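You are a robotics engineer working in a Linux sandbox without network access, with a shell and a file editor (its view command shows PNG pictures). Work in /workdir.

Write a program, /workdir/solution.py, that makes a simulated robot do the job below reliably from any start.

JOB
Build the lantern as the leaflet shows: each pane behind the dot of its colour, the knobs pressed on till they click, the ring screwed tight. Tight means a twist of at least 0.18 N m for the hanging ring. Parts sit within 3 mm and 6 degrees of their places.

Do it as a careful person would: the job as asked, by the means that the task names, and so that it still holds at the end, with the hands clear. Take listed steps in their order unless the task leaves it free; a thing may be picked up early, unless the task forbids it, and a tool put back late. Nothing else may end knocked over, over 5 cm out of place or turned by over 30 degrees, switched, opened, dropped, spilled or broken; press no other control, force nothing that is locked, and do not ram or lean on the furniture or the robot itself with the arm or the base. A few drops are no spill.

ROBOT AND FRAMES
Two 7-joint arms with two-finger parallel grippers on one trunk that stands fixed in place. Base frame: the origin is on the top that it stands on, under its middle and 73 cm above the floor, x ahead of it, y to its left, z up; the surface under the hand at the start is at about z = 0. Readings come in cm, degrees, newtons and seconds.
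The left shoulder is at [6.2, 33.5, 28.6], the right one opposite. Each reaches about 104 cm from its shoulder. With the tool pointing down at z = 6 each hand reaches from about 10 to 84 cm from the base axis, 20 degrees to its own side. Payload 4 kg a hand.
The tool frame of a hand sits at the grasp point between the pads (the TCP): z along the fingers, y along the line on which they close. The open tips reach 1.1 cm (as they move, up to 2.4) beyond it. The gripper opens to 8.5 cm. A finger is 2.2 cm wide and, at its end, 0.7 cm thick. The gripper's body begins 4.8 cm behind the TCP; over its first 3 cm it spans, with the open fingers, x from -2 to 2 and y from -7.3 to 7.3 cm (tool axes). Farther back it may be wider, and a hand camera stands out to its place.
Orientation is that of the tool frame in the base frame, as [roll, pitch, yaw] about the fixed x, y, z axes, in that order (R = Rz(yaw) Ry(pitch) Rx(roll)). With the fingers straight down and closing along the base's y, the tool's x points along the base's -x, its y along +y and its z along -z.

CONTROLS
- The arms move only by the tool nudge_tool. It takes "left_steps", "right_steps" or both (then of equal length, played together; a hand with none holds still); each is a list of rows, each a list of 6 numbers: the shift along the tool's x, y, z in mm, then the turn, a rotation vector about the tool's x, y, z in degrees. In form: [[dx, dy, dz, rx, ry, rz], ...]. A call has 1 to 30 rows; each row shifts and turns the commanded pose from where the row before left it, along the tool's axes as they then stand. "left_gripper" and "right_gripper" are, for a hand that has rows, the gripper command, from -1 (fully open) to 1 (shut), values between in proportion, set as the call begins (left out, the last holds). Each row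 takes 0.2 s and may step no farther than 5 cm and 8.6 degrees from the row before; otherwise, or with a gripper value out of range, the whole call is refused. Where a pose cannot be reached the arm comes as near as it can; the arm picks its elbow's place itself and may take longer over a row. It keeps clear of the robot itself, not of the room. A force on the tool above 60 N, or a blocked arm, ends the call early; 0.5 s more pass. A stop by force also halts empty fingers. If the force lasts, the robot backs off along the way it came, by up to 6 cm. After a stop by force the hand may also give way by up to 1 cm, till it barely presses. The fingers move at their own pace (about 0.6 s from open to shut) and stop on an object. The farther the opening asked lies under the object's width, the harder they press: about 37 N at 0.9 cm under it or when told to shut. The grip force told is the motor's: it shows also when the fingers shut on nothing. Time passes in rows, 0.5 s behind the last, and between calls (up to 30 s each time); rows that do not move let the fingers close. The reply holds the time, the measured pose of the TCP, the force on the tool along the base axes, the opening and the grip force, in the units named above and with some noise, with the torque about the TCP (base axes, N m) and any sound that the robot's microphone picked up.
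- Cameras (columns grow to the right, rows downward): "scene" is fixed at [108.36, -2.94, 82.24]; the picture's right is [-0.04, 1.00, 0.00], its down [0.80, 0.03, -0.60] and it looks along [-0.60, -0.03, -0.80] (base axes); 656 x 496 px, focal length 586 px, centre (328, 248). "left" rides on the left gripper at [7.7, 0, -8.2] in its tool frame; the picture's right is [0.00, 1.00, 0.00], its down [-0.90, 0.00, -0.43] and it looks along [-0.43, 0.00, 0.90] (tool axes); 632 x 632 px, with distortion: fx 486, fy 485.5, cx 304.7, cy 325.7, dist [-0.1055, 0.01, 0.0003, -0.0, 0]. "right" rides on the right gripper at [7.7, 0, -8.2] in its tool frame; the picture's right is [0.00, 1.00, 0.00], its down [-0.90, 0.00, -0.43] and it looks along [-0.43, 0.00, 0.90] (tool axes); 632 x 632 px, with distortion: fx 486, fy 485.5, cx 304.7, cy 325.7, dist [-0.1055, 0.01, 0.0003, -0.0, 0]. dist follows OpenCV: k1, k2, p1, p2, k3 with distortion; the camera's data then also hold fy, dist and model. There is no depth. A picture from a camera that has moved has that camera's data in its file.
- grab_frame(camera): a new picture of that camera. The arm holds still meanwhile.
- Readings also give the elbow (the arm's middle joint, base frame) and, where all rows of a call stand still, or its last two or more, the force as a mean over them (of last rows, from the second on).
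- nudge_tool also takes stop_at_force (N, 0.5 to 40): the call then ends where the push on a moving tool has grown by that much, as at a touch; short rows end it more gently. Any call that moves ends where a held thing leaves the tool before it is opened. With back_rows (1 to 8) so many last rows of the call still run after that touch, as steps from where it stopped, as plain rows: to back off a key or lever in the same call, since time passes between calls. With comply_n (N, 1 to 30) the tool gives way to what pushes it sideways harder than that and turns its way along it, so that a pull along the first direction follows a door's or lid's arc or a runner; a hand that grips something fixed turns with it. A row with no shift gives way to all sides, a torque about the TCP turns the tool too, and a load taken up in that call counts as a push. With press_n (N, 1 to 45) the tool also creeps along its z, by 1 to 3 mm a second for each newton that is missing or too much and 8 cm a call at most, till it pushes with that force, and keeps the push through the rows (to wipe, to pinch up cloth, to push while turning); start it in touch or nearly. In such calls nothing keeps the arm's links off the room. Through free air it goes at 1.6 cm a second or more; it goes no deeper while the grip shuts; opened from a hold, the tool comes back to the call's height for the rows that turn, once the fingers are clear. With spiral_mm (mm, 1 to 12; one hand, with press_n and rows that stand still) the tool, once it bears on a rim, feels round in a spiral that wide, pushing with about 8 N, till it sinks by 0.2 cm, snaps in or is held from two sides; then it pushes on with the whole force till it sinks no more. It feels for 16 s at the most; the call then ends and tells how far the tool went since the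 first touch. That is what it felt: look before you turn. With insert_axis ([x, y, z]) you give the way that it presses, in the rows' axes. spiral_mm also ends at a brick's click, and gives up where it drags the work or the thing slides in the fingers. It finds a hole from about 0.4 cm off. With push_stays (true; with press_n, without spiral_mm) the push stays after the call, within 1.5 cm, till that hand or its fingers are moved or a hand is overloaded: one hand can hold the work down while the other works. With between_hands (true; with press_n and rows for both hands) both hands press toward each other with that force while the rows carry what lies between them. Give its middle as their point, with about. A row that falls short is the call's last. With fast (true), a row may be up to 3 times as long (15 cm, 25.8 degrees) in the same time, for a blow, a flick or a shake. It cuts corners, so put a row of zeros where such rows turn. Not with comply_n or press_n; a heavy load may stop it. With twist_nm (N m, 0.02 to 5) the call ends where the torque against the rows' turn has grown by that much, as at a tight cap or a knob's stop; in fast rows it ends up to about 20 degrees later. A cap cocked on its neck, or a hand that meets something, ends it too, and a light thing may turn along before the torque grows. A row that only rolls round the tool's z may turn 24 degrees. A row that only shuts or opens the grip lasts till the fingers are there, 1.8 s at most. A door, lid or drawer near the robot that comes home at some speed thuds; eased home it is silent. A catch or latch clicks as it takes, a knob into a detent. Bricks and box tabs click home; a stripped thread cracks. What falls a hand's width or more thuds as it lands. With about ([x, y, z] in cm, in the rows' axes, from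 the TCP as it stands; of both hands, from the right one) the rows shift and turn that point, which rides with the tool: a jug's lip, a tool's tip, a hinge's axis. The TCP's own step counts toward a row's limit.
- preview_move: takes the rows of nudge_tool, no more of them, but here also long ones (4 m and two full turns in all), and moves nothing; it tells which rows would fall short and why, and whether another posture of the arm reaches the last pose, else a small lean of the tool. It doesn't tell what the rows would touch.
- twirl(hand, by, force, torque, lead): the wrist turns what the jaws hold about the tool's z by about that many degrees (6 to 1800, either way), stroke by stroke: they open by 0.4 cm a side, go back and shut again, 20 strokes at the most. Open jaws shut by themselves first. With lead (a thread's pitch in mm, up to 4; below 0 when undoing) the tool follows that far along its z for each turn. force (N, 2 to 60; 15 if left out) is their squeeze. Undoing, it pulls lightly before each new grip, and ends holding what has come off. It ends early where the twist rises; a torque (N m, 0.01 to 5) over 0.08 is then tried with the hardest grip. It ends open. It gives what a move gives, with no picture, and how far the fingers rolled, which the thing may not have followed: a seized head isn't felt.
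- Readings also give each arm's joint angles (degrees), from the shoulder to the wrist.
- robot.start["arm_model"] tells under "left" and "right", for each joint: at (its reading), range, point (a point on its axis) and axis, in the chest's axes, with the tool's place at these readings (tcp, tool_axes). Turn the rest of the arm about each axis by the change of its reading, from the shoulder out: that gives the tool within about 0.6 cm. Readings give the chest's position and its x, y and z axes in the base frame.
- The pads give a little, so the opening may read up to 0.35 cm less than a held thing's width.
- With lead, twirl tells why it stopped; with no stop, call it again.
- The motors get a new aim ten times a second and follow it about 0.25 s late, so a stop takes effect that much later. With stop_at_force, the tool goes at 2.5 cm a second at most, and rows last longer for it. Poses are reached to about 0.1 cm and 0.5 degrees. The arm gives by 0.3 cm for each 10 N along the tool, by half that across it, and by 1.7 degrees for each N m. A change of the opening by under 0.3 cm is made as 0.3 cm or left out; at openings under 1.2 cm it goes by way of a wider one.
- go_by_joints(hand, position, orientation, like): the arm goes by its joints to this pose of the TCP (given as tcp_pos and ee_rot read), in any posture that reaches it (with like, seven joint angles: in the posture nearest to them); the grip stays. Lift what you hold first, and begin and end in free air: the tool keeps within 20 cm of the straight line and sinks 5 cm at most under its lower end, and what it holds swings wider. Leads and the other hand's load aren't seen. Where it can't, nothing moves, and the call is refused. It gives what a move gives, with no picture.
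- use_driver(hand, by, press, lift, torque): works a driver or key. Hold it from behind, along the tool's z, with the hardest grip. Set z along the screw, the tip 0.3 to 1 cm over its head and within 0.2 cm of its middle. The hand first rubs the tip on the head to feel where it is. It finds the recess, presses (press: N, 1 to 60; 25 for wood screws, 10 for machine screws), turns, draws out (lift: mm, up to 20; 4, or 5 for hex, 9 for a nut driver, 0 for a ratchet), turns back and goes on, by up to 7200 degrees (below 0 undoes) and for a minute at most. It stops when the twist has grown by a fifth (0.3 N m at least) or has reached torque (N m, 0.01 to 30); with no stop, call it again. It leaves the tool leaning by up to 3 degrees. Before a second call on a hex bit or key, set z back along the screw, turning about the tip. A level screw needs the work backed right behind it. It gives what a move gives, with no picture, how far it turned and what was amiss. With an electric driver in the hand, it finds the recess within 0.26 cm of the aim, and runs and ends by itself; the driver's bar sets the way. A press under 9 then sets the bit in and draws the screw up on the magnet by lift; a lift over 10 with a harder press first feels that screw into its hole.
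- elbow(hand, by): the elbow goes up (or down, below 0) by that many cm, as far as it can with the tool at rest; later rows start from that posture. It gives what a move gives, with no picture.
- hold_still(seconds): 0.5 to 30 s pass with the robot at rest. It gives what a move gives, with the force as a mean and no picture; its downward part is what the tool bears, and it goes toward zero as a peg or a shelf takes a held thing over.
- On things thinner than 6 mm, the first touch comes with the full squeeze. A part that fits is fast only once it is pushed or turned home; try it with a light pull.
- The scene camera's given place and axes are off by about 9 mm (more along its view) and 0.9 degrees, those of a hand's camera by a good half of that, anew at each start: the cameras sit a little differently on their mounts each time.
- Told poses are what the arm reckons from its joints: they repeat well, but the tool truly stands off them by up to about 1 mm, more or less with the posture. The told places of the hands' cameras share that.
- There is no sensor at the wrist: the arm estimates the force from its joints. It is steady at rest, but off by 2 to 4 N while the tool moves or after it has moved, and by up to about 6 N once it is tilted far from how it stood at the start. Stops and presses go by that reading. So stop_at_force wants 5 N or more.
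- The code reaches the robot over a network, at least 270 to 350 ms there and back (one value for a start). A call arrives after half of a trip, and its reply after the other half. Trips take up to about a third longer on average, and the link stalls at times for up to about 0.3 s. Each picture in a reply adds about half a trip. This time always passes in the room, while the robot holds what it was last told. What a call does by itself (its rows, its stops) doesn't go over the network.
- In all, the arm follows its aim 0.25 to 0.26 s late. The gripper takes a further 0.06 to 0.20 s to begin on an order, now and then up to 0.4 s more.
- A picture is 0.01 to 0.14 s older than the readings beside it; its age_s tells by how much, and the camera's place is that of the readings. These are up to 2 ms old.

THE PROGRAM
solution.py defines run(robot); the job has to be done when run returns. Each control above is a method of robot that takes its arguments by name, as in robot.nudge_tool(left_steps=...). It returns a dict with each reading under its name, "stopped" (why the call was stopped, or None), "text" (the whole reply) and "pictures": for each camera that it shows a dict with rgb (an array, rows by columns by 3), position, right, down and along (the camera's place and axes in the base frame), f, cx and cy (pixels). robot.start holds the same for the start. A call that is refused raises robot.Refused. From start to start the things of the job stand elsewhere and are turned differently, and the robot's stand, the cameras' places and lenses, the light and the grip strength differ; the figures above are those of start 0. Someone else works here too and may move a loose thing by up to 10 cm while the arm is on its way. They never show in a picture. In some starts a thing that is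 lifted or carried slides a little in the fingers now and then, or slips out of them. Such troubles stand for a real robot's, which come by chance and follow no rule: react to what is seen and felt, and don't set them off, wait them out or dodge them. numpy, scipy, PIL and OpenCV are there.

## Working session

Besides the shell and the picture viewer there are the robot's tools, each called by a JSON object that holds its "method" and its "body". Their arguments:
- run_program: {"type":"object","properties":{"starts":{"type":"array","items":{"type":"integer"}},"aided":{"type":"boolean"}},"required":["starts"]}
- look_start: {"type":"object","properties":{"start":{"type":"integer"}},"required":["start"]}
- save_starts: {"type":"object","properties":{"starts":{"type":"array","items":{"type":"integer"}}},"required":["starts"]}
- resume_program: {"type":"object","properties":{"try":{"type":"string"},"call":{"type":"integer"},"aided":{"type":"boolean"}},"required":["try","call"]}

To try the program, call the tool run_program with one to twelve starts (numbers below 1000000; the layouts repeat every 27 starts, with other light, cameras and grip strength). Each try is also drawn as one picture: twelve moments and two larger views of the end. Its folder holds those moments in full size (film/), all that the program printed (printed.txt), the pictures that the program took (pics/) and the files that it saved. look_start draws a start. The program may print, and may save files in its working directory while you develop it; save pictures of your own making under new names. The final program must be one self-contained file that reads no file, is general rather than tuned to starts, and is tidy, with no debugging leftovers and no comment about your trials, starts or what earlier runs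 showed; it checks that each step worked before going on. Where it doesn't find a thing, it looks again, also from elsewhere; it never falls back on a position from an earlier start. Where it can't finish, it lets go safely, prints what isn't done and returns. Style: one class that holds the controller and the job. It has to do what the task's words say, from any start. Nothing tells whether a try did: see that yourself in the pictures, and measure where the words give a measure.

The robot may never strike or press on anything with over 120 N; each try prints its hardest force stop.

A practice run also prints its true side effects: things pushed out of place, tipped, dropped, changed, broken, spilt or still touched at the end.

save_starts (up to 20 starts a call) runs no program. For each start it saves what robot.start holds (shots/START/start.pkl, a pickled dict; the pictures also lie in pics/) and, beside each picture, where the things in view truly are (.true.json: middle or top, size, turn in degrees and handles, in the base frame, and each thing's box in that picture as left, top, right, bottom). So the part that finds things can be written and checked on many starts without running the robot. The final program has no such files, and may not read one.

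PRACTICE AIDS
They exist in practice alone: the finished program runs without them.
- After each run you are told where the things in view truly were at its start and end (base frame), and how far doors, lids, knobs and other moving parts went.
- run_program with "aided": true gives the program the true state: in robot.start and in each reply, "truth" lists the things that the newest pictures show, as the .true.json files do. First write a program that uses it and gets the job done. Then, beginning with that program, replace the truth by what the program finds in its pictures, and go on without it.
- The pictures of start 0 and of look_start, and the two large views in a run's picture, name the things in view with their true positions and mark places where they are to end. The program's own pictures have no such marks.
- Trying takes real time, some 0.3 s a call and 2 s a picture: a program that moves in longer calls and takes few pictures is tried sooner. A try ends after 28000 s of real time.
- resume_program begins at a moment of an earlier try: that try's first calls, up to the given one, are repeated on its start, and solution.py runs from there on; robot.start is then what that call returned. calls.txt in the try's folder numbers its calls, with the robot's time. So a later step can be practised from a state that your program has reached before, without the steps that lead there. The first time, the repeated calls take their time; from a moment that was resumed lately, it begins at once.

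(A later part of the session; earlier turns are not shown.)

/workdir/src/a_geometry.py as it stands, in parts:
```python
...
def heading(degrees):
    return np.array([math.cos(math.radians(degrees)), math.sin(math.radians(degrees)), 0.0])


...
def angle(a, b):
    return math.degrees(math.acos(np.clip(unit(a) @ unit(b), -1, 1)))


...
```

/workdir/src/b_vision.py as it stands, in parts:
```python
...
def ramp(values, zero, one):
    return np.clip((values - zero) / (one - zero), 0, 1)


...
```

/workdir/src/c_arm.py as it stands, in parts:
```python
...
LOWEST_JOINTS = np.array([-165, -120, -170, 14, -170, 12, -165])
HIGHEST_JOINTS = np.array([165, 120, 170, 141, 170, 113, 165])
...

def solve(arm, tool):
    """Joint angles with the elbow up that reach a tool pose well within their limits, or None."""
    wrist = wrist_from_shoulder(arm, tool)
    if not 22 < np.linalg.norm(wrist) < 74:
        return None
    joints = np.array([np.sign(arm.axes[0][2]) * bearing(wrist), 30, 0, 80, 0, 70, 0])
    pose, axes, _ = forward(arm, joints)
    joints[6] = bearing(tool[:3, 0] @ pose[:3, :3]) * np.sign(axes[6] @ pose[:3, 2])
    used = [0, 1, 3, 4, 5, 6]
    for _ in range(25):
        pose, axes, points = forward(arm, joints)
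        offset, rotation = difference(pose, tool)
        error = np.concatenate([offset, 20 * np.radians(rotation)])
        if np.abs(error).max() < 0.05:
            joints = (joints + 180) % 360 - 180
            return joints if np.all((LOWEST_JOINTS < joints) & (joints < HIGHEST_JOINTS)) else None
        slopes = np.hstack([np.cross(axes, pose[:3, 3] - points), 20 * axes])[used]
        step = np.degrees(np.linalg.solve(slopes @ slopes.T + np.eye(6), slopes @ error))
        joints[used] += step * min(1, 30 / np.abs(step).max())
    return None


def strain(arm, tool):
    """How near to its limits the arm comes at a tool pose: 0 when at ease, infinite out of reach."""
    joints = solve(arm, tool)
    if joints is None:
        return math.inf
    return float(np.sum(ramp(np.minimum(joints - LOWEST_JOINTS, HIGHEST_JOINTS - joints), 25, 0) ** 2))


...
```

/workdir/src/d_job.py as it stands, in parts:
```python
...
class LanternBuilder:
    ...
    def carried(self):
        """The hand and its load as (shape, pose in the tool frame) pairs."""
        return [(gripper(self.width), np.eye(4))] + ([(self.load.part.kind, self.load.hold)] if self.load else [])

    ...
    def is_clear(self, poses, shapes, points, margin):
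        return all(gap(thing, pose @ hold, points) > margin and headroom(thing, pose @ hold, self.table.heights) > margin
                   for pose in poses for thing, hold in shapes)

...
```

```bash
        told = pose_of(picture['position'], np.array(picture['down'], float), picture['along'])
        return SimpleNamespace(
            name=camera, rgb=picture['rgb'], gain=self.gains[camera], told=told, camera=told @ self.mounts[camera],
            focus=np.array([picture['f'], picture.get('fy', picture['f'])]), maps={},
            centre=np.array([picture['cx'], picture['cy']]), distortion=picture.get('dist', [0] * 5),
            screens=[(gripper(self.width).front, self.tool)] if camera == self.hand else [])

    def look_at(self, target, span, slope=75, side=None):
        """A picture of a point from about this far and this steeply, if possible looking toward side."""
        options, points = [], self.obstacles(self.load and self.load.part)
        for pitch, yaw in itertools.product((slope, slope - 15, slope + 15), range(0, 360, 20)):
            along = math.cos(math.radians(pitch)) * heading(yaw) - math.sin(math.radians(pitch)) * Z
            tool = pose_of(target - span * along, heading(yaw), along) @ inverse(CAMERA_MOUNT)
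            joints = solve(self.arm, tool)
            if joints is not None and self.is_clear([tool], self.carried(), points, 3.0):
                detour = np.abs(joints - self.joints).max() if side is None else angle(heading(yaw), heading(side))
                options.append((abs(pitch - slope) / 20 + detour / 90 + strain(self.arm, tool), tool))
        if not options:
            return []
        self.travel(min(options, key=lambda option: option[0])[1])
        return [self.look()]

    def look_round(self, target, span, slope, sides):
        """Pictures of a point from several sides, counted from the shoulder's."""
        return [view for side in sides
                for view in self.look_at(target, span, slope, bearing(target - self.arm.shoulder) + side)]

    def look_over_table(self):
        """Pictures of the whole table from above."""
        views = []
        for point in sorted(self.lookouts, key=lambda p: (self.nearest_hands(p)[0] != self.hand, abs(p[1]), p[0])):
            self.use(self.nearest_hands(point)[0])
            views += self.look_at(point, 46, 85)
        return views

    def calibrate(self):
        """Finds how the working hand's camera sits on its mount, from pictures of the frame."""
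        for _ in range(3):
            middle = self.frame.pose[:3, 3] + 7 * Z
            views = (self.look_round(middle, 28, 85, (120,)) + self.look_round(middle, 36, 55, (60, 0, -60))
                     + self.look_round(middle, 27, 70, (-120, 180)))
            found = [(view, *self.sight_frame(view)) for view in views]
            found = [(view, pose) for view, pose, quality in found if quality > SURE]
            if len(found) < 4:
                self.find_frame(self.look_over_table())
                continue
            base = levelled(found[-1][1], 0)
            matches = [match_edges(view, FRAME, pose, 0.1, []) for view, pose in found]

            def errors(values):
                mount, pose = shift(values[:3]) @ turn(values[3:6]), moved(base, values[6:9], values[9:])
                return [misfit(match, pose, match.view.told @ mount) for match in matches]

            values = np.zeros(12)
            for scale in (50, 10, 3, 1.5):
                values = robust_fit(lambda v: np.concatenate(errors(v)), np.concatenate([m.weight for m in matches]),
                                    values, (0.6, 0.6, 0.6, 0.6, 0.6, 0.6, 2, 2, 0.03, 0.1, 0.1, 5), scale)
            self.frame.pose = levelled(moved(base, values[6:9], values[9:]), 0)
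            if all(np.average(np.abs(e), weights=m.weight) < 2.0 for e, m in zip(errors(values), matches)):
                self.mounts[self.hand] = shift(values[:3]) @ turn(values[3:6])
                return views
        raise RuntimeError(f'the {self.hand} camera could not be calibrated')

    def sight_frame(self, view):
        """The frame's pose as a single picture of a camera that may sit askew shows it."""
        grid = window(self.frame.pose[:3, 3], 15) if self.frame else GRID
        poses = guesses(layers([view], grid, []), grid, FRAME, self.table.top[cells(grid)], (0.0,))[:3]
        pose, quality = max((fit([view], FRAME, pose, (1, 1, 1, 1, 1, 5), []) for pose in poses),
                            key=lambda found: found[1], default=(None, 0.0))
        return (nearest_alike(FRAME, pose, self.frame.pose) if self.frame and quality else pose), quality

    def find_frame(self, views):
        self.frame = None
        pose, quality = max(map(self.sight_frame, views), key=lambda found: found[1])
        if quality < SURE:
            raise RuntimeError('the frame is nowhere to be seen')
        self.frame = SimpleNamespace(kind=FRAME, pose=levelled(pose, 0), seat=None)

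    def spot(self, part, views, grid):
        """Looks for a loose part in pictures; tells whether it shows."""
        region = (self.table.top & (self.table.heights < 12))[cells(grid)]
        pose, quality = detect(views, part.kind, grid, region, self.screens(part))
        part.sure = quality > SURE
        if part.sure:
            part.pose = pose
        return part.sure

    def survey(self):
        """Maps the table, calibrates both hand cameras and finds the frame and the parts."""
        for hand in HANDS:
            self.use(hand)
        self.park()
        views = [self.look('scene')]
        top = chart(views, []).top
        lattice = [np.array([x, y, 0.0]) for x in range(20, 90, 20) for y in range(-50, 50, 20)]
        self.lookouts = [point for point in lattice if top[cells(point)]]
        views += self.look_over_table()
        self.table = chart(views, [])
        self.find_frame(views[1:])
        self.table = chart(views, self.screens())
        for hand in (self.hand, OTHER[self.hand]):
            self.use(hand)
            self.calibrate()
        for view in views:
            view.camera = view.told @ self.mounts[view.name]
        self.table.heights = np.minimum(self.table.heights, np.where(self.table.heights > 12.9, 26, BOARD))
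        self.parts = [SimpleNamespace(kind=place.kind, pose=None, seat=None, sure=False, spoilt=[]) for place in SEATS]
        for part in sorted(self.parts, key=lambda part: -len(part.kind.skin)):
            if self.spot(part, views[1:], GRID) and part.kind in PANES.values() and stands(part.pose):
                self.holders.append(part.pose)
        self.table = chart(views, self.screens())

    def search(self, part):
        """Finds a loose part: round its last place, then anywhere on the table."""
        if part.pose is not None:
            point = part.pose[:3, 3] * [1, 1, 0] + 3 * Z
            self.use(self.nearest_hands(point)[0])
            if self.spot(part, self.look_round(point, 32, 70, (0, 100, -100)), window(point, 20)):
                return
        if not self.spot(part, self.look_over_table(), GRID):
            raise RuntimeError('it is nowhere to be seen')

    def track(self, views):
        """Finds the lantern in pictures, also if it has been moved; tells whether it shows."""
        anchor = (self.fitted(ROOF) or [self.frame])[0]
        height = anchor.seat.pose[2, 3] if anchor.seat else 0.0
        slack = (1, 1, 0.1, 0.15, 0.15, 5)
        pose, quality = fit(views, anchor.kind, levelled(anchor.pose, height), slack, self.screens(anchor), reach=0.5)
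        if quality < SURE:
            grid = window(anchor.pose[:3, 3], 25)
            screens = [(self.load.part.kind, self.load.part.pose)] if self.load else []
            poses = guesses(layers(views, grid, screens), grid, anchor.kind, np.ones(grid.shape[:2]), (height,))
            for guess in poses[:4]:
                guess = nearest_alike(anchor.kind, guess, anchor.pose)
                motion = guess @ inverse(anchor.pose)
                along = [(thing.kind, motion @ thing.pose) for thing in self.fitted() if thing is not anchor]
                found = fit(views, anchor.kind, guess, slack, screens + along)
                pose, quality = max((pose, quality), found, key=lambda f: f[1])
        if quality > 0.35:
            motion = pose @ inverse(anchor.pose)
            for thing in self.fitted():
                thing.pose = motion @ thing.pose
        return quality > 0.35

    def find_lantern(self):
        for side in (0, 90, -90, 180):
            if self.track(self.look_round(self.frame.pose[:3, 3] + 10 * Z, 42, 75, (side,)) or [self.look()]):
                return
        raise RuntimeError('the lantern is nowhere to be seen')

    def check_hold(self, view):
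        """Measures how the load sits in the fingers."""
        part, tool = self.load.part, self.tool
        screens = self.screens(part)
        firm = fit([view], part.kind, part.pose, (0.05, 0.08, 0.02, 0.4, 0.3, 0.3), screens, tool[:3, :3], 0.2)
        loose = fit([view], part.kind, part.pose, (0.4, 0.1, 0.4, 1, 6, 1), screens, tool[:3, :3])
        pose, quality = loose if loose[1] > firm[1] + 0.15 else firm
        if quality > 0.3:
            self.load.hold = inverse(tool) @ pose
        return quality > 0.3

    # ------------------------------------------------------------ planning

    def grasps(self, part):
        """Ways to hold a part as it lies: (cost, grip, tool pose), the plainest first."""
        axis, upright, found = part.pose[:3, 2], stands(part.pose), []
        for rank, way in enumerate(part.kind.grips):
            if way.closing is not None:
                closings = [sign * part.pose[:3, :3] @ way.closing for sign in (1, -1)]
            elif upright:
                closings = [unit(np.cross(axis, heading(yaw))) for yaw in range(0, 360, 15)]
            else:
                closings = [sign * unit(np.cross(axis, Z)) for sign in (1, -1)]
            for closing, lean in itertools.product([c for c in closings if abs(c[2]) < 0.4], LEANS):
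                at = pose_of(carry(part.pose, way.height * Z), closing, -axis if upright else -Z) @ turn(Y, lean)
                for aside, cover in itertools.product((0, 0.4, -0.4, 0.75, -0.75), (way.cover, min(way.cover / 2, 0.25))):
                    cost = 0.5 * rank + abs(lean) / 30 + abs(aside) + 0.5 * (cover < way.cover)
                    found.append((cost, way, at @ shift([-aside, 0, cover - finger_reach(way.width)])))
        return sorted(found, key=lambda grasp: grasp[0])

    def pick_cost(self, arm, part, way, tool, points):
        """How awkward it is to take a part with the tool at a pose; infinite if that cannot be done."""
        tips = carry(tool, gripper(way.width).tips)
        lowest = carry(part.pose, part.kind.corners)[:, 2].min()
        above = carry(inverse(part.pose), tips)[:, 2] if stands(part.pose) else tips[:, 2] - lowest
        if above.min() < 0.05 or headroom(gripper(way.width), tool, self.table.heights) < 0.03:
            return math.inf
        wide = gripper(way.width + 1.6)
        room = min(gap(wide, pose, points) for pose in (tool, backed(tool, 2.5), backed(tool, 5), raised(tool, 4)))
        if room < 0.25 or gap(gripper(way.width + 0.4), tool, carry(part.pose, part.kind.skin)) < 0:
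            return math.inf
        cost = max(strain(arm, pose) for pose in (tool, backed(tool, 5), raised(tool, 4)))
        if cost < math.inf:
            shapes = [(wide, np.eye(4)), (part.kind, inverse(tool) @ part.pose)]
            up = self.way_up(arm, tool, self.lantern_top() + 3, shapes)
            if not up or not self.is_clear([between(*up, share) for share in (0.25, 0.5, 0.75)], shapes, points, 0.8):
                return math.inf
        repeats = sum(abs(tool[:3, 1] @ old[:3, 1]) > 0.8 and angle(tool[:3, 2], old[:3, 2]) < 10 for old in part.spoilt)
        return cost + float(ramp(room, 2.0, 0.0)) + 0.7 * repeats

    def placing(self, arm, part, hold, width, goals):
        """The best of the goals for a held part: (cost, goal, part's pose), or None."""
        points, wide, best = self.obstacles(part), gripper(width + 0.7), None
        for goal, yaw in itertools.product(goals, range(0, 360, part.kind.symmetry or 15)):
            pose = self.place_of(goal) @ turn(Z, yaw)
            tool = pose @ inverse(hold)
            if headroom(gripper(width), tool, self.table.heights) < 0.03:
                continue
            room = min(gap(wide, at, points) for at in (tool, raised(tool, 2), raised(tool, 5), backed(tool, 3)))
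            cost = float(ramp(room, 1.5, 0.0)) if room > 0.08 else math.inf
            if cost < (best[0] if best else math.inf):
                cost += max(strain(arm, at) for at in (tool, raised(tool, self.hover_height(goal))))
                if cost < (best[0] if best else math.inf):
                    best = cost, goal, pose
        return best

    def place_of(self, goal):
        """The base-frame pose of a seat in the lantern, or of a spot on the table."""
        if goal.host is None:
            return goal.pose
        host = self.fitted(goal.host)[0]
        return host.pose @ (inverse(host.seat.pose) if host.seat else np.eye(4)) @ goal.pose

    def hover_height(self, goal):
        return max(goal.depth + 2, self.lantern_top() + 1.2 - goal.pose[2, 3]) if goal.host else 5.0

    def plan(self, part, goals, hands):
        """The plainest way to take a part so that it can be put on one of the goals, or None."""
        points, placings = self.obstacles(part), {}
        for hand in hands:
            best = None
            for cost, way, tool in self.grasps(part):
                if best and cost > best.cost:
                    break
                cost += self.pick_cost(self.arms[hand], part, way, tool, points)
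                if cost < (best.cost if best else math.inf):
                    hold = inverse(tool) @ part.pose
                    key = hand, (hold[:3, 0 if part.kind.symmetry else 2:].round(1) + 0).tobytes()
                    if key not in placings:
                        placings[key] = self.placing(self.arms[hand], part, hold, way.width, goals)
                    if placings[key] and cost + placings[key][0] < (best.cost if best else math.inf):
                        best = SimpleNamespace(cost=cost + placings[key][0], hand=hand, way=way, hold=hold, goals=goals)
            if best:
                return best
        return None

    def free_spots(self, hand, part, pose):
        """Goals with this attitude and height on bare table within easy reach of a hand."""
        free = self.table.bare.copy()
        free[cells(self.obstacles(part))] = False
        room = ndimage.distance_transform_edt(free) * CELL
        reach = np.linalg.norm(GRID[..., :2] - self.arms[hand].shoulder[:2], axis=-1)
        merit = np.minimum(room, 9) - 0.2 * np.abs(reach - 50) - 100 * (room < 3.5)
        goals = []
        for _ in range(3):
            point = GRID[np.unravel_index(np.argmax(merit), merit.shape)]
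            merit[np.linalg.norm(GRID - point, axis=-1) < 8] = -200
            goals.append(seat(None, part.kind, moved(pose, point - pose[:3, 3] * [1, 1, 0]), 0.0, None))
        return goals

    # ------------------------------------------------------------ handling

    def take(self, part, plan):
        """Grasps a part after two more looks at it, and lifts it."""
        self.use(plan.hand)
        tool = part.pose @ inverse(plan.hold)
        self.travel(backed(tool, 5), stay_aloft=True)
        self.jaws(plan.way.width + 1.6)
        views = []
        for first in (True, False):
            views.append(self.look())
            pose, quality = fit_at_rest(views, part.kind, part.pose, self.screens(part))
            latest = agreement(views[-1:], part.kind, pose, self.screens(part), 0.2)
            if min(quality, latest) < 0.4 or distance(pose, part.pose) > 1.5:
                part.sure = False
                raise RuntimeError('it is not where it was seen before')
            part.pose = steadied(part.kind, pose, part.pose)
            tool = part.pose @ inverse(plan.hold)
            self.move(backed(tool, 5 if first else 2), guarded=True)
        self.settle(backed(tool, 2), 2 * Z)
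        part.spoilt.append(tool)
        if self.feel(tool):
            if distance(self.tool, tool) > 0.3:
                raise RuntimeError('the fingers met something')
            self.move(raised(self.tool, 0.06))
        self.jaws(plan.way.width - 1.0)
        if abs(self.width - plan.way.width + 0.1) > 0.45:
            raise RuntimeError('the fingers missed it')
        part.spoilt.pop()
        hold = inverse(self.tool) @ part.pose
        hold[1, 3] -= carry(hold, plan.way.height * Z)[1]
        self.load = SimpleNamespace(part=part, hold=hold, width=plan.way.width, origin=part.pose)
        self.move(moved(self.tool, 3 * (part.pose[:3, 2] if stands(part.pose) else Z)), guarded=True)

    def release(self):
        """Opens the fingers a little and draws the hand back."""
        part, width = self.load.part, self.load.width
        part.pose, self.load = self.tool @ self.load.hold, None
        self.jaws(max(width + 0.7, 1.3))
        self.move(backed(self.tool, 3))

    def set_down(self, goals):
        """Puts the load on a spot of the table."""
        part = self.load.part
        best = self.placing(self.arm, part, self.load.hold, self.load.width, goals)
        if not best:
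            raise RuntimeError('there is no room to put it down')
        self.travel(raised(best[2] @ inverse(self.load.hold), 3))
        self.check_hold(self.look())
        self.move(raised(best[2] @ inverse(self.load.hold), 1), guarded=True)
        self.feel(raised(self.tool, -1.4), pace=0.2)
        self.release()

    def aim(self, goals):
        """Brings the load just over one of the seats; returns the seat and the tool's pose on it."""
        part = self.load.part
        for _ in range(4):
            best = self.placing(self.arm, part, self.load.hold, self.load.width, goals)
            if not best:
                raise RuntimeError('its seat cannot be reached')
            _, goal, pose = best
            spin, before = inverse(self.place_of(goal)) @ pose, self.frame.pose
            hover = raised(pose @ inverse(self.load.hold), self.hover_height(goal))
            views = []
            lookouts = [moved(hover, 4 * Z - back * hover[:3, 0]) for back in (6, 3, 0)] + [hover]
            self.travel(next(at for at in lookouts if solve(self.arm, at) is not None), stay_aloft=True)
            for height in (goal.depth + 1.0, goal.depth + 0.3):
                views.append(self.look())
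                if not self.check_hold(views[-1]):
                    raise RuntimeError('it has left the fingers')
                if not self.track(views):
                    self.find_lantern()
                    break
                if distance(before, self.frame.pose) > 1.5 or angle(before[:3, 0], self.frame.pose[:3, 0]) > 5:
                    break
                tool = self.place_of(goal) @ spin @ inverse(self.load.hold)
                if len(views) == 1:
                    self.move(raised(tool, self.hover_height(goal)), guarded=True)
                self.move(raised(tool, height), guarded=True)
            else:
                self.settle(raised(tool, goal.depth + 0.3), self.load.hold[:3, 3])
                return goal, tool
        raise RuntimeError('the lantern does not stay put')

    def slide_on(self, goal, tool):
        """Lowers the load onto its seat; tells whether it went all the way."""
        self.feel(moved(self.tool, (self.tool[2, 3] - tool[2, 3] + 0.4) * -Z), pace=0.25)
        return self.tool[2, 3] - tool[2, 3] < 0.35

    def sits(self, part, goal):
        """Looks whether a released part sits on its seat."""
        view = self.look()
        self.track([view])
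        expected = nearest_alike(part.kind, self.place_of(goal), part.pose)
        pose, quality = fit([view], part.kind, expected, (0.2, 0.2, 0.05, 2, 2, 3), self.screens(part), reach=0.4)
        part.pose = pose
        if quality > 0.3 and distance(pose, expected) < 0.3 and tilt(pose) < 5:
            part.seat, part.pose = goal, moved(expected, (pose[:3, 3] - expected[:3, 3]) * [1, 1, 0])
        return part.seat is goal

    def install(self, part, goals):
        """One try at taking a part and fitting it, or at turning it so that the next try can."""
        if not part.sure:
            self.search(part)
        hands = self.nearest_hands(part.pose[:3, 3])
        plan = self.plan(part, goals, hands[:1])
        if not plan:
            plan = self.plan(part, self.free_spots(hands[0], part, np.eye(4)), hands[:1])
            if not plan:
                raise RuntimeError('it cannot be grasped')
            self.take(part, plan)
            self.set_down(plan.goals)
            return
        self.take(part, plan)
        for _ in range(3):
            goal, tool = self.aim(goals)
            if self.slide_on(goal, tool):
                self.release()
                if not self.sits(part, goal):
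                    part.sure = False
                    raise RuntimeError('it does not sit right')
                return
            self.move(raised(self.tool, 2))
        raise RuntimeError('it does not go onto its seat')

    def let_go(self):
        """Leaves the fingers empty: a part that is still in them goes back where it was taken."""
        if self.load:
            part = self.load.part
            if self.width > self.load.width - 0.5 and self.check_hold(self.look()):
                self.set_down([seat(None, part.kind, self.load.origin, 0.0, None)])
            else:
                self.load, part.sure = None, False
        else:
            self.jaws(self.width + 1.0)
            self.move(backed(self.tool, 3))

    def build(self):
        for step in sorted({place.step for place in SEATS}):
            while waiting := [part for part in self.parts if not part.seat and self.seats_for(part, step)]:
                part = min(waiting, key=self.turn_of)
                for attempt in range(ATTEMPTS):
                    try:
                        self.install(part, self.seats_for(part, step))
                    except RuntimeError as trouble:
                        print(f'{part.kind.name}: {trouble}')
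                        self.let_go()
                    if part.seat:
                        break
                else:
                    raise RuntimeError(f'the {part.kind.name} could not be fitted')

    def seats_for(self, part, step):
        taken = [id(other.seat) for other in self.parts]
        return [place for place in SEATS if place.step == step and place.kind is part.kind and id(place) not in taken]

    def turn_of(self, part):
        """Among the parts of one step, those that lie go first, then the nearest."""
        if part.pose is None:
            return True, math.inf
        return stands(part.pose), min(np.linalg.norm(arm.shoulder - part.pose[:3, 3]) for arm in self.arms.values())

    def run(self):
        try:
            self.survey()
            self.build()
        except RuntimeError as trouble:
            print(f'Stopped: {trouble}.')
        missing = [part.kind.name for part in self.parts if not part.seat] if self.parts else ['all parts']
        print(f'Not fitted: {", ".join(missing)}.' if missing else 'The lantern is built.')
        self.park()


def run(robot):
    LanternBuilder(robot).run()
E
python3 - <<'E'
s=open('/workdir/src/a_geometry.py').read()
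s=s.replace('''def seat(step,''','''def nearest_alike(kind, pose, reference):
    """Of the poses in which a thing looks the same, the one that is turned least from a reference."""
    spin = bearing(reference[:3, 0] @ pose[:3, :3])
    return pose @ turn(Z, kind.symmetry * round(spin / kind.symmetry) if kind.symmetry else spin)


def seat(step,''')
open('/workdir/src/a_geometry.py','w').write(s)
s=open('/workdir/src/d_job.py').read()
s=s.replace("steadied(part.kind, pose, part.pose)","nearest_alike(part.kind, pose, part.pose)")
open('/workdir/src/d_job.py','w').write(s)
E
cat > dev/debug.py <<'E'


# ================================================================ DEV ONLY
import pickle, time, traceback, base64, zlib
KINDS = {k.name: k for k in [FRAME, CANDLESTICK, PAN, CANDLE, ROOF, KNOB, CROWN, HOOD, RING, *PANES.values()]}
def desc(T): return 'None' if T is None else f"({T[0,3]:.2f} {T[1,3]:.2f} {T[2,3]:.2f} tilt {tilt(T):.1f} yaw {bearing(T[:3,0]):.1f} ax {bearing(T[:3,2]):.0f})"
DBG = SimpleNamespace(n=0, depth=0, fits=[], views={}, b=None, t0=time.time(), quiet=0)
def say(*a): print(f'[{DBG.n}]' + ' ' * DBG.depth, *a, flush=True)
def pack_screens(ss): return [(s.name if hasattr(s, 'name') else None, p) for s, p in ss]
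_fit = fit
def fit(views, kind, pose, slack, screens, axes=np.eye(3), reach=0.7):
    r = _fit(views, kind, pose, slack, screens, axes, reach)
    DBG.fits.append(dict(n=DBG.n, views=[(v.n, v.camera) for v in views], kind=kind.name, pose=pose, slack=slack, screens=pack_screens(screens), axes=axes, reach=reach, out=r[0], q=r[1]))
    if not DBG.quiet:
        o, a = difference(pose, r[0])
        say(f'fit#{len(DBG.fits)-1} {kind.name} v{[v.n for v in views]} q {r[1]:.2f} d {(o @ axes).round(2)} {(a @ axes).round(1)} -> {desc(r[0])}')
    return r
class Spy:
    def __init__(s, robot): s.r = robot; s.start = robot.start; s.Refused = robot.Refused
    def __getattr__(s, k):
        def f(**a):
            r = getattr(s.r, k)(**a); DBG.n += 1
            b = DBG.b
            if k != 'grab_frame' and b.hand and (r['stopped'] or DBG.verbose):
                h = b.hand
                say(k, {x: y for x, y in a.items() if not x.endswith('steps') and x not in ('like', 'position', 'orientation')}, 't', r['time_s'], r[h + '_tcp_pos'], r[h + '_ee_rot'], 'F', r[h + '_ft_force'], 'T', r[h + '_wrist_torque'], 'w', r[h + '_grip_width'], (r['stopped'] or '')[:150])
            if k != 'grab_frame':
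                extra = [l for l in r['text'].split('\n') if l and not l.startswith(('time_s', 'left_', 'right_', 'chest', 'stopped', 'truth'))]
                if extra: say('TEXT', ' | '.join(extra)[:400])
            return r
        return f
def _wrap(name, quiet=False):
    g = getattr(LanternBuilder, name)
    def f(self, *a, **k):
        tag = ' '.join(x.kind.name for x in a if hasattr(x, 'kind'))
        if name == 'install': checkpoint(self, tag)
        t = time.process_time(); DBG.depth += 1; DBG.quiet += quiet
        try: r = g(self, *a, **k)
        finally: DBG.depth -= 1; DBG.quiet -= quiet
        x = ''
        if name in ('spot', 'sits'): x = f'{r} {desc(a[0].pose)} q {max([f["q"] for f in DBG.fits[-1 if name == "sits" else -10:] if f["kind"] == a[0].kind.name], default=0):.2f}'
        if name == 'plan': x = r and f'cost {r.cost:.2f} {r.hand} h {r.way.height} hold {r.hold[:3, 3].round(2)} axis {r.hold[:3, 2].round(2)}'
        if name == 'calibrate': x = f'{self.hand} {np.round(np.concatenate(difference(np.eye(4), self.mounts[self.hand])), 2)} {desc(self.frame.pose)}'
        if name == 'sight_frame': x = f'{desc(r[0])} {r[1]:.2f}'
        if name == 'slide_on': x = f'{r} short {(self.tool[:3, 3] - a[1][:3, 3]).round(2)}'
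        if name == 'take': x = f'width {self.width} hold {self.load.hold[:3, 3].round(2)}'
        if name in ('track', 'check_hold'): x = r
        say(f'= {name} {tag} {x} [{time.process_time() - t:.1f}s cpu, sim {self.reading["time_s"]}, real {time.time() - DBG.t0:.0f}]')
        return r
    setattr(LanternBuilder, name, f)
for _n in ('spot', 'calibrate', 'find_frame'): _wrap(_n, True)
for _n in ('plan', 'take', 'slide_on', 'sits', 'install', 'set_down', 'search', 'let_go', 'find_lantern', 'survey', 'aim'): _wrap(_n)
_look = LanternBuilder.look
def look(self, camera=None):
    v = _look(self, camera); v.n = DBG.n
    DBG.views[v.n] = {**{k: x for k, x in vars(v).items() if k not in ('rgb', 'maps', 'screens')}, 'tool': self.tool, 'width': self.width}
    return v
LanternBuilder.look = look
def state_of(b):
    def thing(p): return {**vars(p), 'kind': p.kind.name, 'seat': next((i for i, s in enumerate(SEATS) if s is p.seat), None)}
    d = {k: v for k, v in vars(b).items() if k not in ('robot', 'reading', 'frame', 'parts', 'load')}
    return dict(d=d, frame=thing(b.frame), parts=[thing(p) for p in b.parts], n=DBG.n)
def restore(b, st):
    def thing(d): return SimpleNamespace(**{**d, 'kind': KINDS[d['kind']], 'seat': None if d['seat'] is None else SEATS[d['seat']]})
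    vars(b).update(st['d']); b.frame = thing(st['frame']); b.parts = [thing(p) for p in st['parts']]; b.load = None
def checkpoint(b, tag):
    say('CHECKPOINT', tag)
    open(f'state_{DBG.n}.z', 'wb').write(zlib.compress(pickle.dumps(state_of(b))))
def run(robot):
    DBG.verbose = VERBOSE
    if STATE:
        st = pickle.loads(zlib.decompress(base64.b64decode(STATE)))
        b = LanternBuilder.__new__(LanternBuilder); b.robot, b.reading = Spy(robot), robot.start; restore(b, st); DBG.n = st['n']
        b.survey = lambda: None
    else:
        b = LanternBuilder(Spy(robot))
    DBG.b = b
    try:
        EXPERIMENT(b) if EXPERIMENT else b.run()
    except Exception:
        traceback.print_exc(); print(traceback.format_exc())
    finally:
        pickle.dump(dict(fits=DBG.fits, views=DBG.views, table=b.table), open('log.pkl', 'wb'))
EXPERIMENT = None
E
cat > dev/mk.py <<'E'
"""mk.py [final] [-v] [-s statefile] [-e experiment.py]"""
import sys,glob,base64
a=sys.argv[1:]
src=''.join(open(f).read() for f in sorted(glob.glob('/workdir/src/*.py')))
if 'final' not in a:
    src+=open('/workdir/dev/debug.py').read()
    src+=f"VERBOSE = {'-v' in a}\n"
    st=base64.b64encode(open(a[a.index('-s')+1],'rb').read()).decode() if '-s' in a else ''
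    src+=f"STATE = {st!r}\n"
    if '-e' in a: src+=open(a[a.index('-e')+1]).read()
compile(src,'solution.py','exec')
open('/workdir/solution.py','w').write(src)
E
cat > dev/x1.py <<'E'
def EXPERIMENT(b):
    b.survey(); checkpoint(b,'end')
E
python3 dev/mk.py -e dev/x1.py && python3 - <<'E'
import time,pickle,sys
sys.path.insert(0,'/workdir')
t=time.time(); import solution as S; print(time.time()-t)
import numpy as np
st=pickle.load(open('/workdir/shots/0/start.pkl','rb'))
print(st['pictures']['scene'].keys(), st['pictures']['left'].keys())
for h in S.HANDS:
    arm=S.read_arm(st,h); print(S.forward(arm,st[h+'_joint angles'])[0].round(2), st[h+'_tcp_pos'], arm.shoulder)
    t=time.time()
    for p in ([55,10,25],[20,20,5],[45,-5,30]):
        print(S.solve(arm,S.pose_of(p,S.Y,-S.Z)))
    print(time.time()-t)
E
```

```text
0.49051761627197266
dict_keys(['position', 'right', 'down', 'along', 'f', 'cx', 'cy', 'age_s', 'rgb']) dict_keys(['position', 'right', 'down', 'along', 'f', 'cx', 'cy', 'fy', 'dist', 'model', 'age_s', 'rgb'])
[[-1.   -0.    0.   45.53]
 [-0.    1.   -0.    6.61]
 [-0.   -0.   -1.   37.21]
 [ 0.    0.    0.    1.  ]] [45.51, 6.6, 37.25] [ 5.99 33.   28.57]
[ 2.49978163e+01  3.41075934e+01  0.00000000e+00  6.96331180e+01
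 -1.41378401e-03  7.62569975e+01  1.54997199e+02]
None
[ 4.41074955e+01  3.33423710e+01  0.00000000e+00  6.17530264e+01
 -1.85034761e-03  8.48925862e+01  1.35888074e+02]
0.0017137527465820312
[[ -1.     0.    -0.    40.55]
 [  0.     1.     0.   -21.81]
 [  0.     0.    -1.    35.99]
 [  0.     0.     0.     1.  ]] [40.53, -21.78, 36.02] [  5.99 -33.    28.57]
[ 4.11397890e+01  5.34401135e+01  0.00000000e+00  3.23563816e+01
 -1.23874708e-02  9.41697176e+01  1.38854994e+02]
[ 7.50480465e+01  4.79610743e+01  0.00000000e+00  8.34669939e+01
 -1.02812414e-02  4.85711485e+01  1.04953855e+02]
[ 3.55065868e+01  2.40729121e+01  0.00000000e+00  7.70116988e+01
 -6.05730744e-03  7.89103625e+01  1.44492180e+02]
0.002249479293823242
```

{"method": "run_program", "body": {"starts": [0,3]}}

```text
start 0: the program ran to its end; ended at 0 s after 0 calls; force stops 0; side effects: none; picture: runs/008_start0/film.png
truly, at the start (base frame, cm): lantern frame middle [43.0, -3.7, 7.6], turned -46.0 degrees; lantern candlestick middle [37.4, 12.7, 4.6], turned -47.0 degrees; drip pan middle [40.7, 22.2, 1.4], turned 143.0 degrees; lantern candle middle [25.4, 18.0, 3.3], turned 104.0 degrees; red lantern pane middle [65.2, -19.0, 6.8], turned 135.0 degrees; yellow lantern pane middle [66.0, -28.0, 6.8], turned 135.0 degrees; green lantern pane middle [67.2, -12.7, 6.8], turned 135.0 degrees; blue lantern pane middle [72.3, -26.0, 6.8], turned 135.0 degrees; red lantern pane middle [57.0, -27.2, 6.8], turned 135.0 degrees; yellow lantern pane middle [74.2, -19.8, 6.8], turned 135.0 degrees; green lantern pane middle [59.0, -20.9, 6.8], turned 135.0 degrees; blue lantern pane middle [64.1, -34.2, 6.8], turned 135.0 degrees; lantern roof middle [14.6, 12.1, 5.0], turned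 45.0 degrees; lantern crown middle [31.5, 25.5, 1.7], turned -137.0 degrees; smoke hood middle [24.5, 31.1, 1.4], turned -92.0 degrees; acorn knob middle [69.7, -6.7, 1.9], turned 135.0 degrees
truly, at the end (base frame, cm): lantern frame middle [43.0, -3.7, 7.6], turned -46.0 degrees; lantern candlestick middle [37.4, 12.7, 4.6], turned -47.0 degrees; drip pan middle [40.7, 22.2, 1.4], turned 143.0 degrees; lantern candle middle [25.4, 18.0, 3.3], turned 104.0 degrees; red lantern pane middle [65.2, -19.0, 6.8], turned 135.0 degrees; yellow lantern pane middle [66.0, -28.0, 6.8], turned 135.0 degrees; green lantern pane middle [67.2, -12.7, 6.8], turned 135.0 degrees; blue lantern pane middle [72.3, -26.0, 6.8], turned 135.0 degrees; red lantern pane middle [57.0, -27.2, 6.8], turned 135.0 degrees; yellow lantern pane middle [74.2, -19.8, 6.8], turned 135.0 degrees; green lantern pane middle [59.0, -20.9, 6.8], turned 135.0 degrees; blue lantern pane middle [64.1, -34.2, 6.8], turned 135.0 degrees; lantern roof middle [14.6, 12.1, 5.0], turned 45.0 degrees; lantern crown middle [31.5, 25.5, 1.7], turned -137.0 degrees; smoke hood middle [24.5, 31.1, 1.4], turned -92.0 degrees; acorn knob middle [69.7, -6.7, 1.9], turned 135.0 degrees
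Traceback (most recent call last):
  File "solution.py", line 1400, in run
    EXPERIMENT(b) if EXPERIMENT else b.run()
    ~~~~~~~~~~^^^
  File "solution.py", line 1409, in EXPERIMENT
    b.survey(); checkpoint(b,'end')
    ~~~~~~~~^^
  File "solution.py", line 1359, in f
    try: r = g(self, *a, **k)
             ~^^^^^^^^^^^^^^^
  File "solution.py", line 977, in survey
    self.use(hand)
    ~~~~~~~~^^^^^^
  File "solution.py", line 876, in use
    self.park()
    ~~~~~~~~~^^
  File "solution.py", line 871, in park
    self.travel(pose_of(place, heading(35 * side + 90), -Z))
    ~~~~~~~~~~~^^^^^^^^^^^^^^^^^^^^^^^^^^^^^^^^^^^^^^^^^^^^^
  File "solution.py", line 856, in travel
    up, down = self.route(goal)
               ~~~~~~~~~~^^^^^^
  File "solution.py", line 852, in route
    raise RuntimeError('there is no free way for the arm')
RuntimeError: there is no free way for the arm
Traceback (most recent call last):
  File "solution.py", line 1400, in run
    EXPERIMENT(b) if EXPERIMENT else b.run()
    ~~~~~~~~~~^^^
  File "solution.py", line 1409, in EXPERIMENT
    b.survey(); checkpoint(b,'end')
    ~~~~~~~~^^
  File "solution.py", line 1359, in f
    try: r = g(self, *a, **k)
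             ~^^^^^^^^^^^^^^^
  File "solution.py", line 977, in survey
    self.use(hand)
    ~~~~~~~~^^^^^^
  File "solution.py", line 876, in use
    self.park()
    ~~~~~~~~~^^
  File "solution.py", line 871, in park
    self.travel(pose_of(place, heading(35 * side + 90), -Z))
    ~~~~~~~~~~~^^^^^^^^^^^^^^^^^^^^^^^^^^^^^^^^^^^^^^^^^^^^^
  File "solution.py", line 856, in travel
    up, down = self.route(goal)
               ~~~~~~~~~~^^^^^^
  File "solution.py", line 852, in route
    raise RuntimeError('there is no free way for the arm')
RuntimeError: there is no free way for the arm

start 3: the program ran to its end; ended at 0 s after 0 calls; force stops 0; side effects: none; picture: runs/008_start3/film.png
truly, at the start (base frame, cm): lantern frame middle [45.1, -10.4, 7.6], turned -14.0 degrees; lantern candlestick middle [48.7, 7.4, 4.6], turned 76.0 degrees; drip pan middle [57.9, 13.2, 1.4], turned -104.0 degrees; lantern candle middle [43.1, 9.8, 3.3], turned 95.0 degrees; red lantern pane middle [47.6, -34.4, 6.8], turned 88.0 degrees; yellow lantern pane middle [41.6, -41.1, 6.8], turned 88.0 degrees; green lantern pane middle [53.5, -31.6, 6.8], turned 88.0 degrees; blue lantern pane middle [47.3, -44.3, 6.8], turned 88.0 degrees; red lantern pane middle [36.0, -33.9, 6.8], turned 88.0 degrees; yellow lantern pane middle [53.2, -41.6, 6.8], turned 88.0 degrees; green lantern pane middle [41.9, -31.1, 6.8], turned 88.0 degrees; blue lantern pane middle [35.7, -43.9, 6.8], turned 88.0 degrees; lantern roof middle [40.8, 31.3, 5.0], turned 35.0 degrees; lantern crown middle [61.4, 21.4, 1.6], turned -10.0 degrees; smoke hood middle [60.5, 32.6, 1.3], turned -148.0 degrees; acorn knob middle [58.7, -28.4, 1.5], turned -115.0 degrees
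truly, at the end (base frame, cm): lantern frame middle [45.1, -10.4, 7.6], turned -14.0 degrees; lantern candlestick middle [48.7, 7.4, 4.6], turned 76.0 degrees; drip pan middle [57.9, 13.2, 1.4], turned -104.0 degrees; lantern candle middle [43.1, 9.8, 3.3], turned 95.0 degrees; red lantern pane middle [47.6, -34.4, 6.8], turned 88.0 degrees; yellow lantern pane middle [41.6, -41.1, 6.8], turned 88.0 degrees; green lantern pane middle [53.5, -31.6, 6.8], turned 88.0 degrees; blue lantern pane middle [47.3, -44.3, 6.8], turned 88.0 degrees; red lantern pane middle [36.0, -33.9, 6.8], turned 88.0 degrees; yellow lantern pane middle [53.2, -41.6, 6.8], turned 88.0 degrees; green lantern pane middle [41.9, -31.1, 6.8], turned 88.0 degrees; blue lantern pane middle [35.7, -43.9, 6.8], turned 88.0 degrees; lantern roof middle [40.8, 31.3, 5.0], turned 35.0 degrees; lantern crown middle [61.4, 21.4, 1.6], turned -10.0 degrees; smoke hood middle [60.5, 32.6, 1.3], turned -148.0 degrees; acorn knob middle [58.7, -28.4, 1.5], turned -115.0 degrees
Traceback (most recent call last):
  File "solution.py", line 1400, in run
    EXPERIMENT(b) if EXPERIMENT else b.run()
    ~~~~~~~~~~^^^
  File "solution.py", line 1409, in EXPERIMENT
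    b.survey(); checkpoint(b,'end')
    ~~~~~~~~^^
  File "solution.py", line 1359, in f
    try: r = g(self, *a, **k)
             ~^^^^^^^^^^^^^^^
  File "solution.py", line 977, in survey
    self.use(hand)
    ~~~~~~~~^^^^^^
  File "solution.py", line 876, in use
    self.park()
    ~~~~~~~~~^^
  File "solution.py", line 871, in park
    self.travel(pose_of(place, heading(35 * side + 90), -Z))
    ~~~~~~~~~~~^^^^^^^^^^^^^^^^^^^^^^^^^^^^^^^^^^^^^^^^^^^^^
  File "solution.py", line 856, in travel
    up, down = self.route(goal)
               ~~~~~~~~~~^^^^^^
  File "solution.py", line 852, in route
    raise RuntimeError('there is no free way for the arm')
RuntimeError: there is no free way for the arm
Traceback (most recent call last):
  File "solution.py", line 1400, in run
    EXPERIMENT(b) if EXPERIMENT else b.run()
    ~~~~~~~~~~^^^
  File "solution.py", line 1409, in EXPERIMENT
    b.survey(); checkpoint(b,'end')
    ~~~~~~~~^^
  File "solution.py", line 1359, in f
    try: r = g(self, *a, **k)
             ~^^^^^^^^^^^^^^^
  File "solution.py", line 977, in survey
    self.use(hand)
    ~~~~~~~~^^^^^^
  File "solution.py", line 876, in use
    self.park()
    ~~~~~~~~~^^
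  File "solution.py", line 871, in park
    self.travel(pose_of(place, heading(35 * side + 90), -Z))
    ~~~~~~~~~~~^^^^^^^^^^^^^^^^^^^^^^^^^^^^^^^^^^^^^^^^^^^^^
  File "solution.py", line 856, in travel
    up, down = self.route(goal)
               ~~~~~~~~~~^^^^^^
  File "solution.py", line 852, in route
    raise RuntimeError('there is no free way for the arm')
RuntimeError: there is no free way for the arm
```

```bash
cd /workdir && python3 - <<'E'
s=open('src/c_arm.py').read()
s=s.replace('''    """Joint angles with the elbow up that reach a tool pose well within their limits, or None."""''','''    """Joint angles with the elbow up that reach a tool pose, all but the last within limits; or None."""''')
s=s.replace("np.all((LOWEST_JOINTS < joints) & (joints < HIGHEST_JOINTS))","spare(joints)[:6].min() > 0")
s=s.replace('''def solve(''','''def spare(joints):
    return np.minimum(joints - LOWEST_JOINTS, HIGHEST_JOINTS - joints)


def solve(''')
s=s.replace('''    if joints is None:
        return math.inf
    return float(np.sum(ramp(np.minimum(joints - LOWEST_JOINTS, HIGHEST_JOINTS - joints), 25, 0) ** 2))''','''    if joints is None or spare(joints).min() < 0:
        return math.inf
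    return float(np.sum(ramp(spare(joints), 25, 0) ** 2))''')
open('src/c_arm.py','w').write(s)
s=open('src/d_job.py').read()
s=s.replace("heading(35 * side + 90)","heading(35 * side - 90)")
s=s.replace("next(at for at in lookouts if solve(self.arm, at) is not None)","next((at for at in lookouts if strain(self.arm, at) < math.inf), hover)").replace(" for back in (6, 3, 0)] + [hover]"," for back in (6, 3, 0)]")
s=s.replace('''            joints = solve(self.arm, tool)
            if joints is not None and self.is_clear([tool], self.carried(), points, 3.0):
                detour = np.abs(joints - self.joints).max() if side is None else angle(heading(yaw), heading(side))
''','''            if strain(self.arm, tool) < math.inf and self.is_clear([tool], self.carried(), points, 3.0):
                swing = np.abs(solve(self.arm, tool) - self.joints).max()
                detour = swing if side is None else angle(heading(yaw), heading(side))
''')
open('src/d_job.py','w').write(s)
s=open('dev/debug.py').read()
s=s.replace("traceback.print_exc(); ","")
open('dev/debug.py','w').write(s)
E
python3 dev/mk.py -e dev/x1.py
```

```text
(no output)
```

{"method": "run_program", "body": {"starts": [0,3]}}

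```text
start 0: the program ran to its end; ended at 19 s after 4 calls; force stops 0; side effects: none; picture: runs/009_start0/film.png
truly, at the start (base frame, cm): lantern frame middle [43.0, -3.7, 7.6], turned -46.0 degrees; lantern candlestick middle [37.4, 12.7, 4.6], turned -47.0 degrees; drip pan middle [40.7, 22.2, 1.4], turned 143.0 degrees; lantern candle middle [25.4, 18.0, 3.3], turned 104.0 degrees; red lantern pane middle [65.2, -19.0, 6.8], turned 135.0 degrees; yellow lantern pane middle [66.0, -28.0, 6.8], turned 135.0 degrees; green lantern pane middle [67.2, -12.7, 6.8], turned 135.0 degrees; blue lantern pane middle [72.3, -26.0, 6.8], turned 135.0 degrees; red lantern pane middle [57.0, -27.2, 6.8], turned 135.0 degrees; yellow lantern pane middle [74.2, -19.8, 6.8], turned 135.0 degrees; green lantern pane middle [59.0, -20.9, 6.8], turned 135.0 degrees; blue lantern pane middle [64.1, -34.2, 6.8], turned 135.0 degrees; lantern roof middle [14.6, 12.1, 5.0], turned 45.0 degrees; lantern crown middle [31.5, 25.5, 1.7], turned -137.0 degrees; smoke hood middle [24.5, 31.1, 1.4], turned -92.0 degrees; acorn knob middle [69.7, -6.7, 1.9], turned 135.0 degrees
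truly, at the end (base frame, cm): lantern frame middle [43.0, -3.7, 7.6], turned -46.0 degrees; lantern candlestick middle [37.4, 12.7, 4.6], turned -47.0 degrees; drip pan middle [40.7, 22.2, 1.4], turned 143.0 degrees; lantern candle middle [25.4, 18.0, 3.3], turned 104.0 degrees; red lantern pane middle [65.2, -19.0, 6.8], turned 135.0 degrees; yellow lantern pane middle [66.0, -28.0, 6.8], turned 135.0 degrees; green lantern pane middle [67.2, -12.7, 6.8], turned 135.0 degrees; blue lantern pane middle [72.3, -26.0, 6.8], turned 135.0 degrees; red lantern pane middle [57.0, -27.2, 6.8], turned 135.0 degrees; yellow lantern pane middle [74.2, -19.8, 6.8], turned 135.0 degrees; green lantern pane middle [59.0, -20.9, 6.8], turned 135.0 degrees; blue lantern pane middle [64.1, -34.2, 6.8], turned 135.0 degrees; lantern roof middle [14.6, 12.1, 5.0], turned 45.0 degrees; lantern crown middle [31.5, 25.5, 1.7], turned -137.0 degrees; smoke hood middle [24.5, 31.1, 1.4], turned -92.0 degrees; acorn knob middle [69.7, -6.7, 1.9], turned 135.0 degrees
Traceback (most recent call last):
  File "solution.py", line 1404, in run
    EXPERIMENT(b) if EXPERIMENT else b.run()
    ~~~~~~~~~~^^^
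  File "solution.py", line 1413, in EXPERIMENT
    b.survey(); checkpoint(b,'end')
    ~~~~~~~~^^
  File "solution.py", line 1363, in f
    try: r = g(self, *a, **k)
             ~^^^^^^^^^^^^^^^
  File "solution.py", line 989, in survey
    self.find_frame(views[1:])
    ~~~~~~~~~~~~~~~^^^^^^^^^^^
  File "solution.py", line 1363, in f
    try: r = g(self, *a, **k)
             ~^^^^^^^^^^^^^^^
  File "solution.py", line 964, in find_frame
    pose, quality = max(map(self.sight_frame, views), key=lambda found: found[1])
                    ~~~^^^^^^^^^^^^^^^^^^^^^^^^^^^^^^^^^^^^^^^^^^^^^^^^^^^^^^^^^^
ValueError: max() iterable argument is empty

start 3: the program ran to its end; ended at 18 s after 4 calls; force stops 0; side effects: none; picture: runs/009_start3/film.png
truly, at the start (base frame, cm): lantern frame middle [45.1, -10.4, 7.6], turned -14.0 degrees; lantern candlestick middle [48.7, 7.4, 4.6], turned 76.0 degrees; drip pan middle [57.9, 13.2, 1.4], turned -104.0 degrees; lantern candle middle [43.1, 9.8, 3.3], turned 95.0 degrees; red lantern pane middle [47.6, -34.4, 6.8], turned 88.0 degrees; yellow lantern pane middle [41.6, -41.1, 6.8], turned 88.0 degrees; green lantern pane middle [53.5, -31.6, 6.8], turned 88.0 degrees; blue lantern pane middle [47.3, -44.3, 6.8], turned 88.0 degrees; red lantern pane middle [36.0, -33.9, 6.8], turned 88.0 degrees; yellow lantern pane middle [53.2, -41.6, 6.8], turned 88.0 degrees; green lantern pane middle [41.9, -31.1, 6.8], turned 88.0 degrees; blue lantern pane middle [35.7, -43.9, 6.8], turned 88.0 degrees; lantern roof middle [40.8, 31.3, 5.0], turned 35.0 degrees; lantern crown middle [61.4, 21.4, 1.6], turned -10.0 degrees; smoke hood middle [60.5, 32.6, 1.3], turned -148.0 degrees; acorn knob middle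 [58.7, -28.4, 1.5], turned -115.0 degrees
truly, at the end (base frame, cm): lantern frame middle [45.1, -10.4, 7.6], turned -14.0 degrees; lantern candlestick middle [48.7, 7.4, 4.6], turned 76.0 degrees; drip pan middle [57.9, 13.2, 1.4], turned -104.0 degrees; lantern candle middle [43.1, 9.8, 3.3], turned 95.0 degrees; red lantern pane middle [47.6, -34.4, 6.8], turned 88.0 degrees; yellow lantern pane middle [41.6, -41.1, 6.8], turned 88.0 degrees; green lantern pane middle [53.5, -31.6, 6.8], turned 88.0 degrees; blue lantern pane middle [47.3, -44.3, 6.8], turned 88.0 degrees; red lantern pane middle [36.0, -33.9, 6.8], turned 88.0 degrees; yellow lantern pane middle [53.2, -41.6, 6.8], turned 88.0 degrees; green lantern pane middle [41.9, -31.1, 6.8], turned 88.0 degrees; blue lantern pane middle [35.7, -43.9, 6.8], turned 88.0 degrees; lantern roof middle [40.8, 31.3, 5.0], turned 35.0 degrees; lantern crown middle [61.4, 21.4, 1.6], turned -10.0 degrees; smoke hood middle [60.5, 32.6, 1.3], turned -148.0 degrees; acorn knob middle [58.7, -28.4, 1.5], turned -115.0 degrees
Traceback (most recent call last):
  File "solution.py", line 1404, in run
    EXPERIMENT(b) if EXPERIMENT else b.run()
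    ~~~~~~~~~~^^^
  File "solution.py", line 1413, in EXPERIMENT
    b.survey(); checkpoint(b,'end')
    ~~~~~~~~^^
  File "solution.py", line 1363, in f
    try: r = g(self, *a, **k)
             ~^^^^^^^^^^^^^^^
  File "solution.py", line 989, in survey
    self.find_frame(views[1:])
    ~~~~~~~~~~~~~~~^^^^^^^^^^^
  File "solution.py", line 1363, in f
    try: r = g(self, *a, **k)
             ~^^^^^^^^^^^^^^^
  File "solution.py", line 964, in find_frame
    pose, quality = max(map(self.sight_frame, views), key=lambda found: found[1])
                    ~~~^^^^^^^^^^^^^^^^^^^^^^^^^^^^^^^^^^^^^^^^^^^^^^^^^^^^^^^^^^
ValueError: max() iterable argument is empty
```

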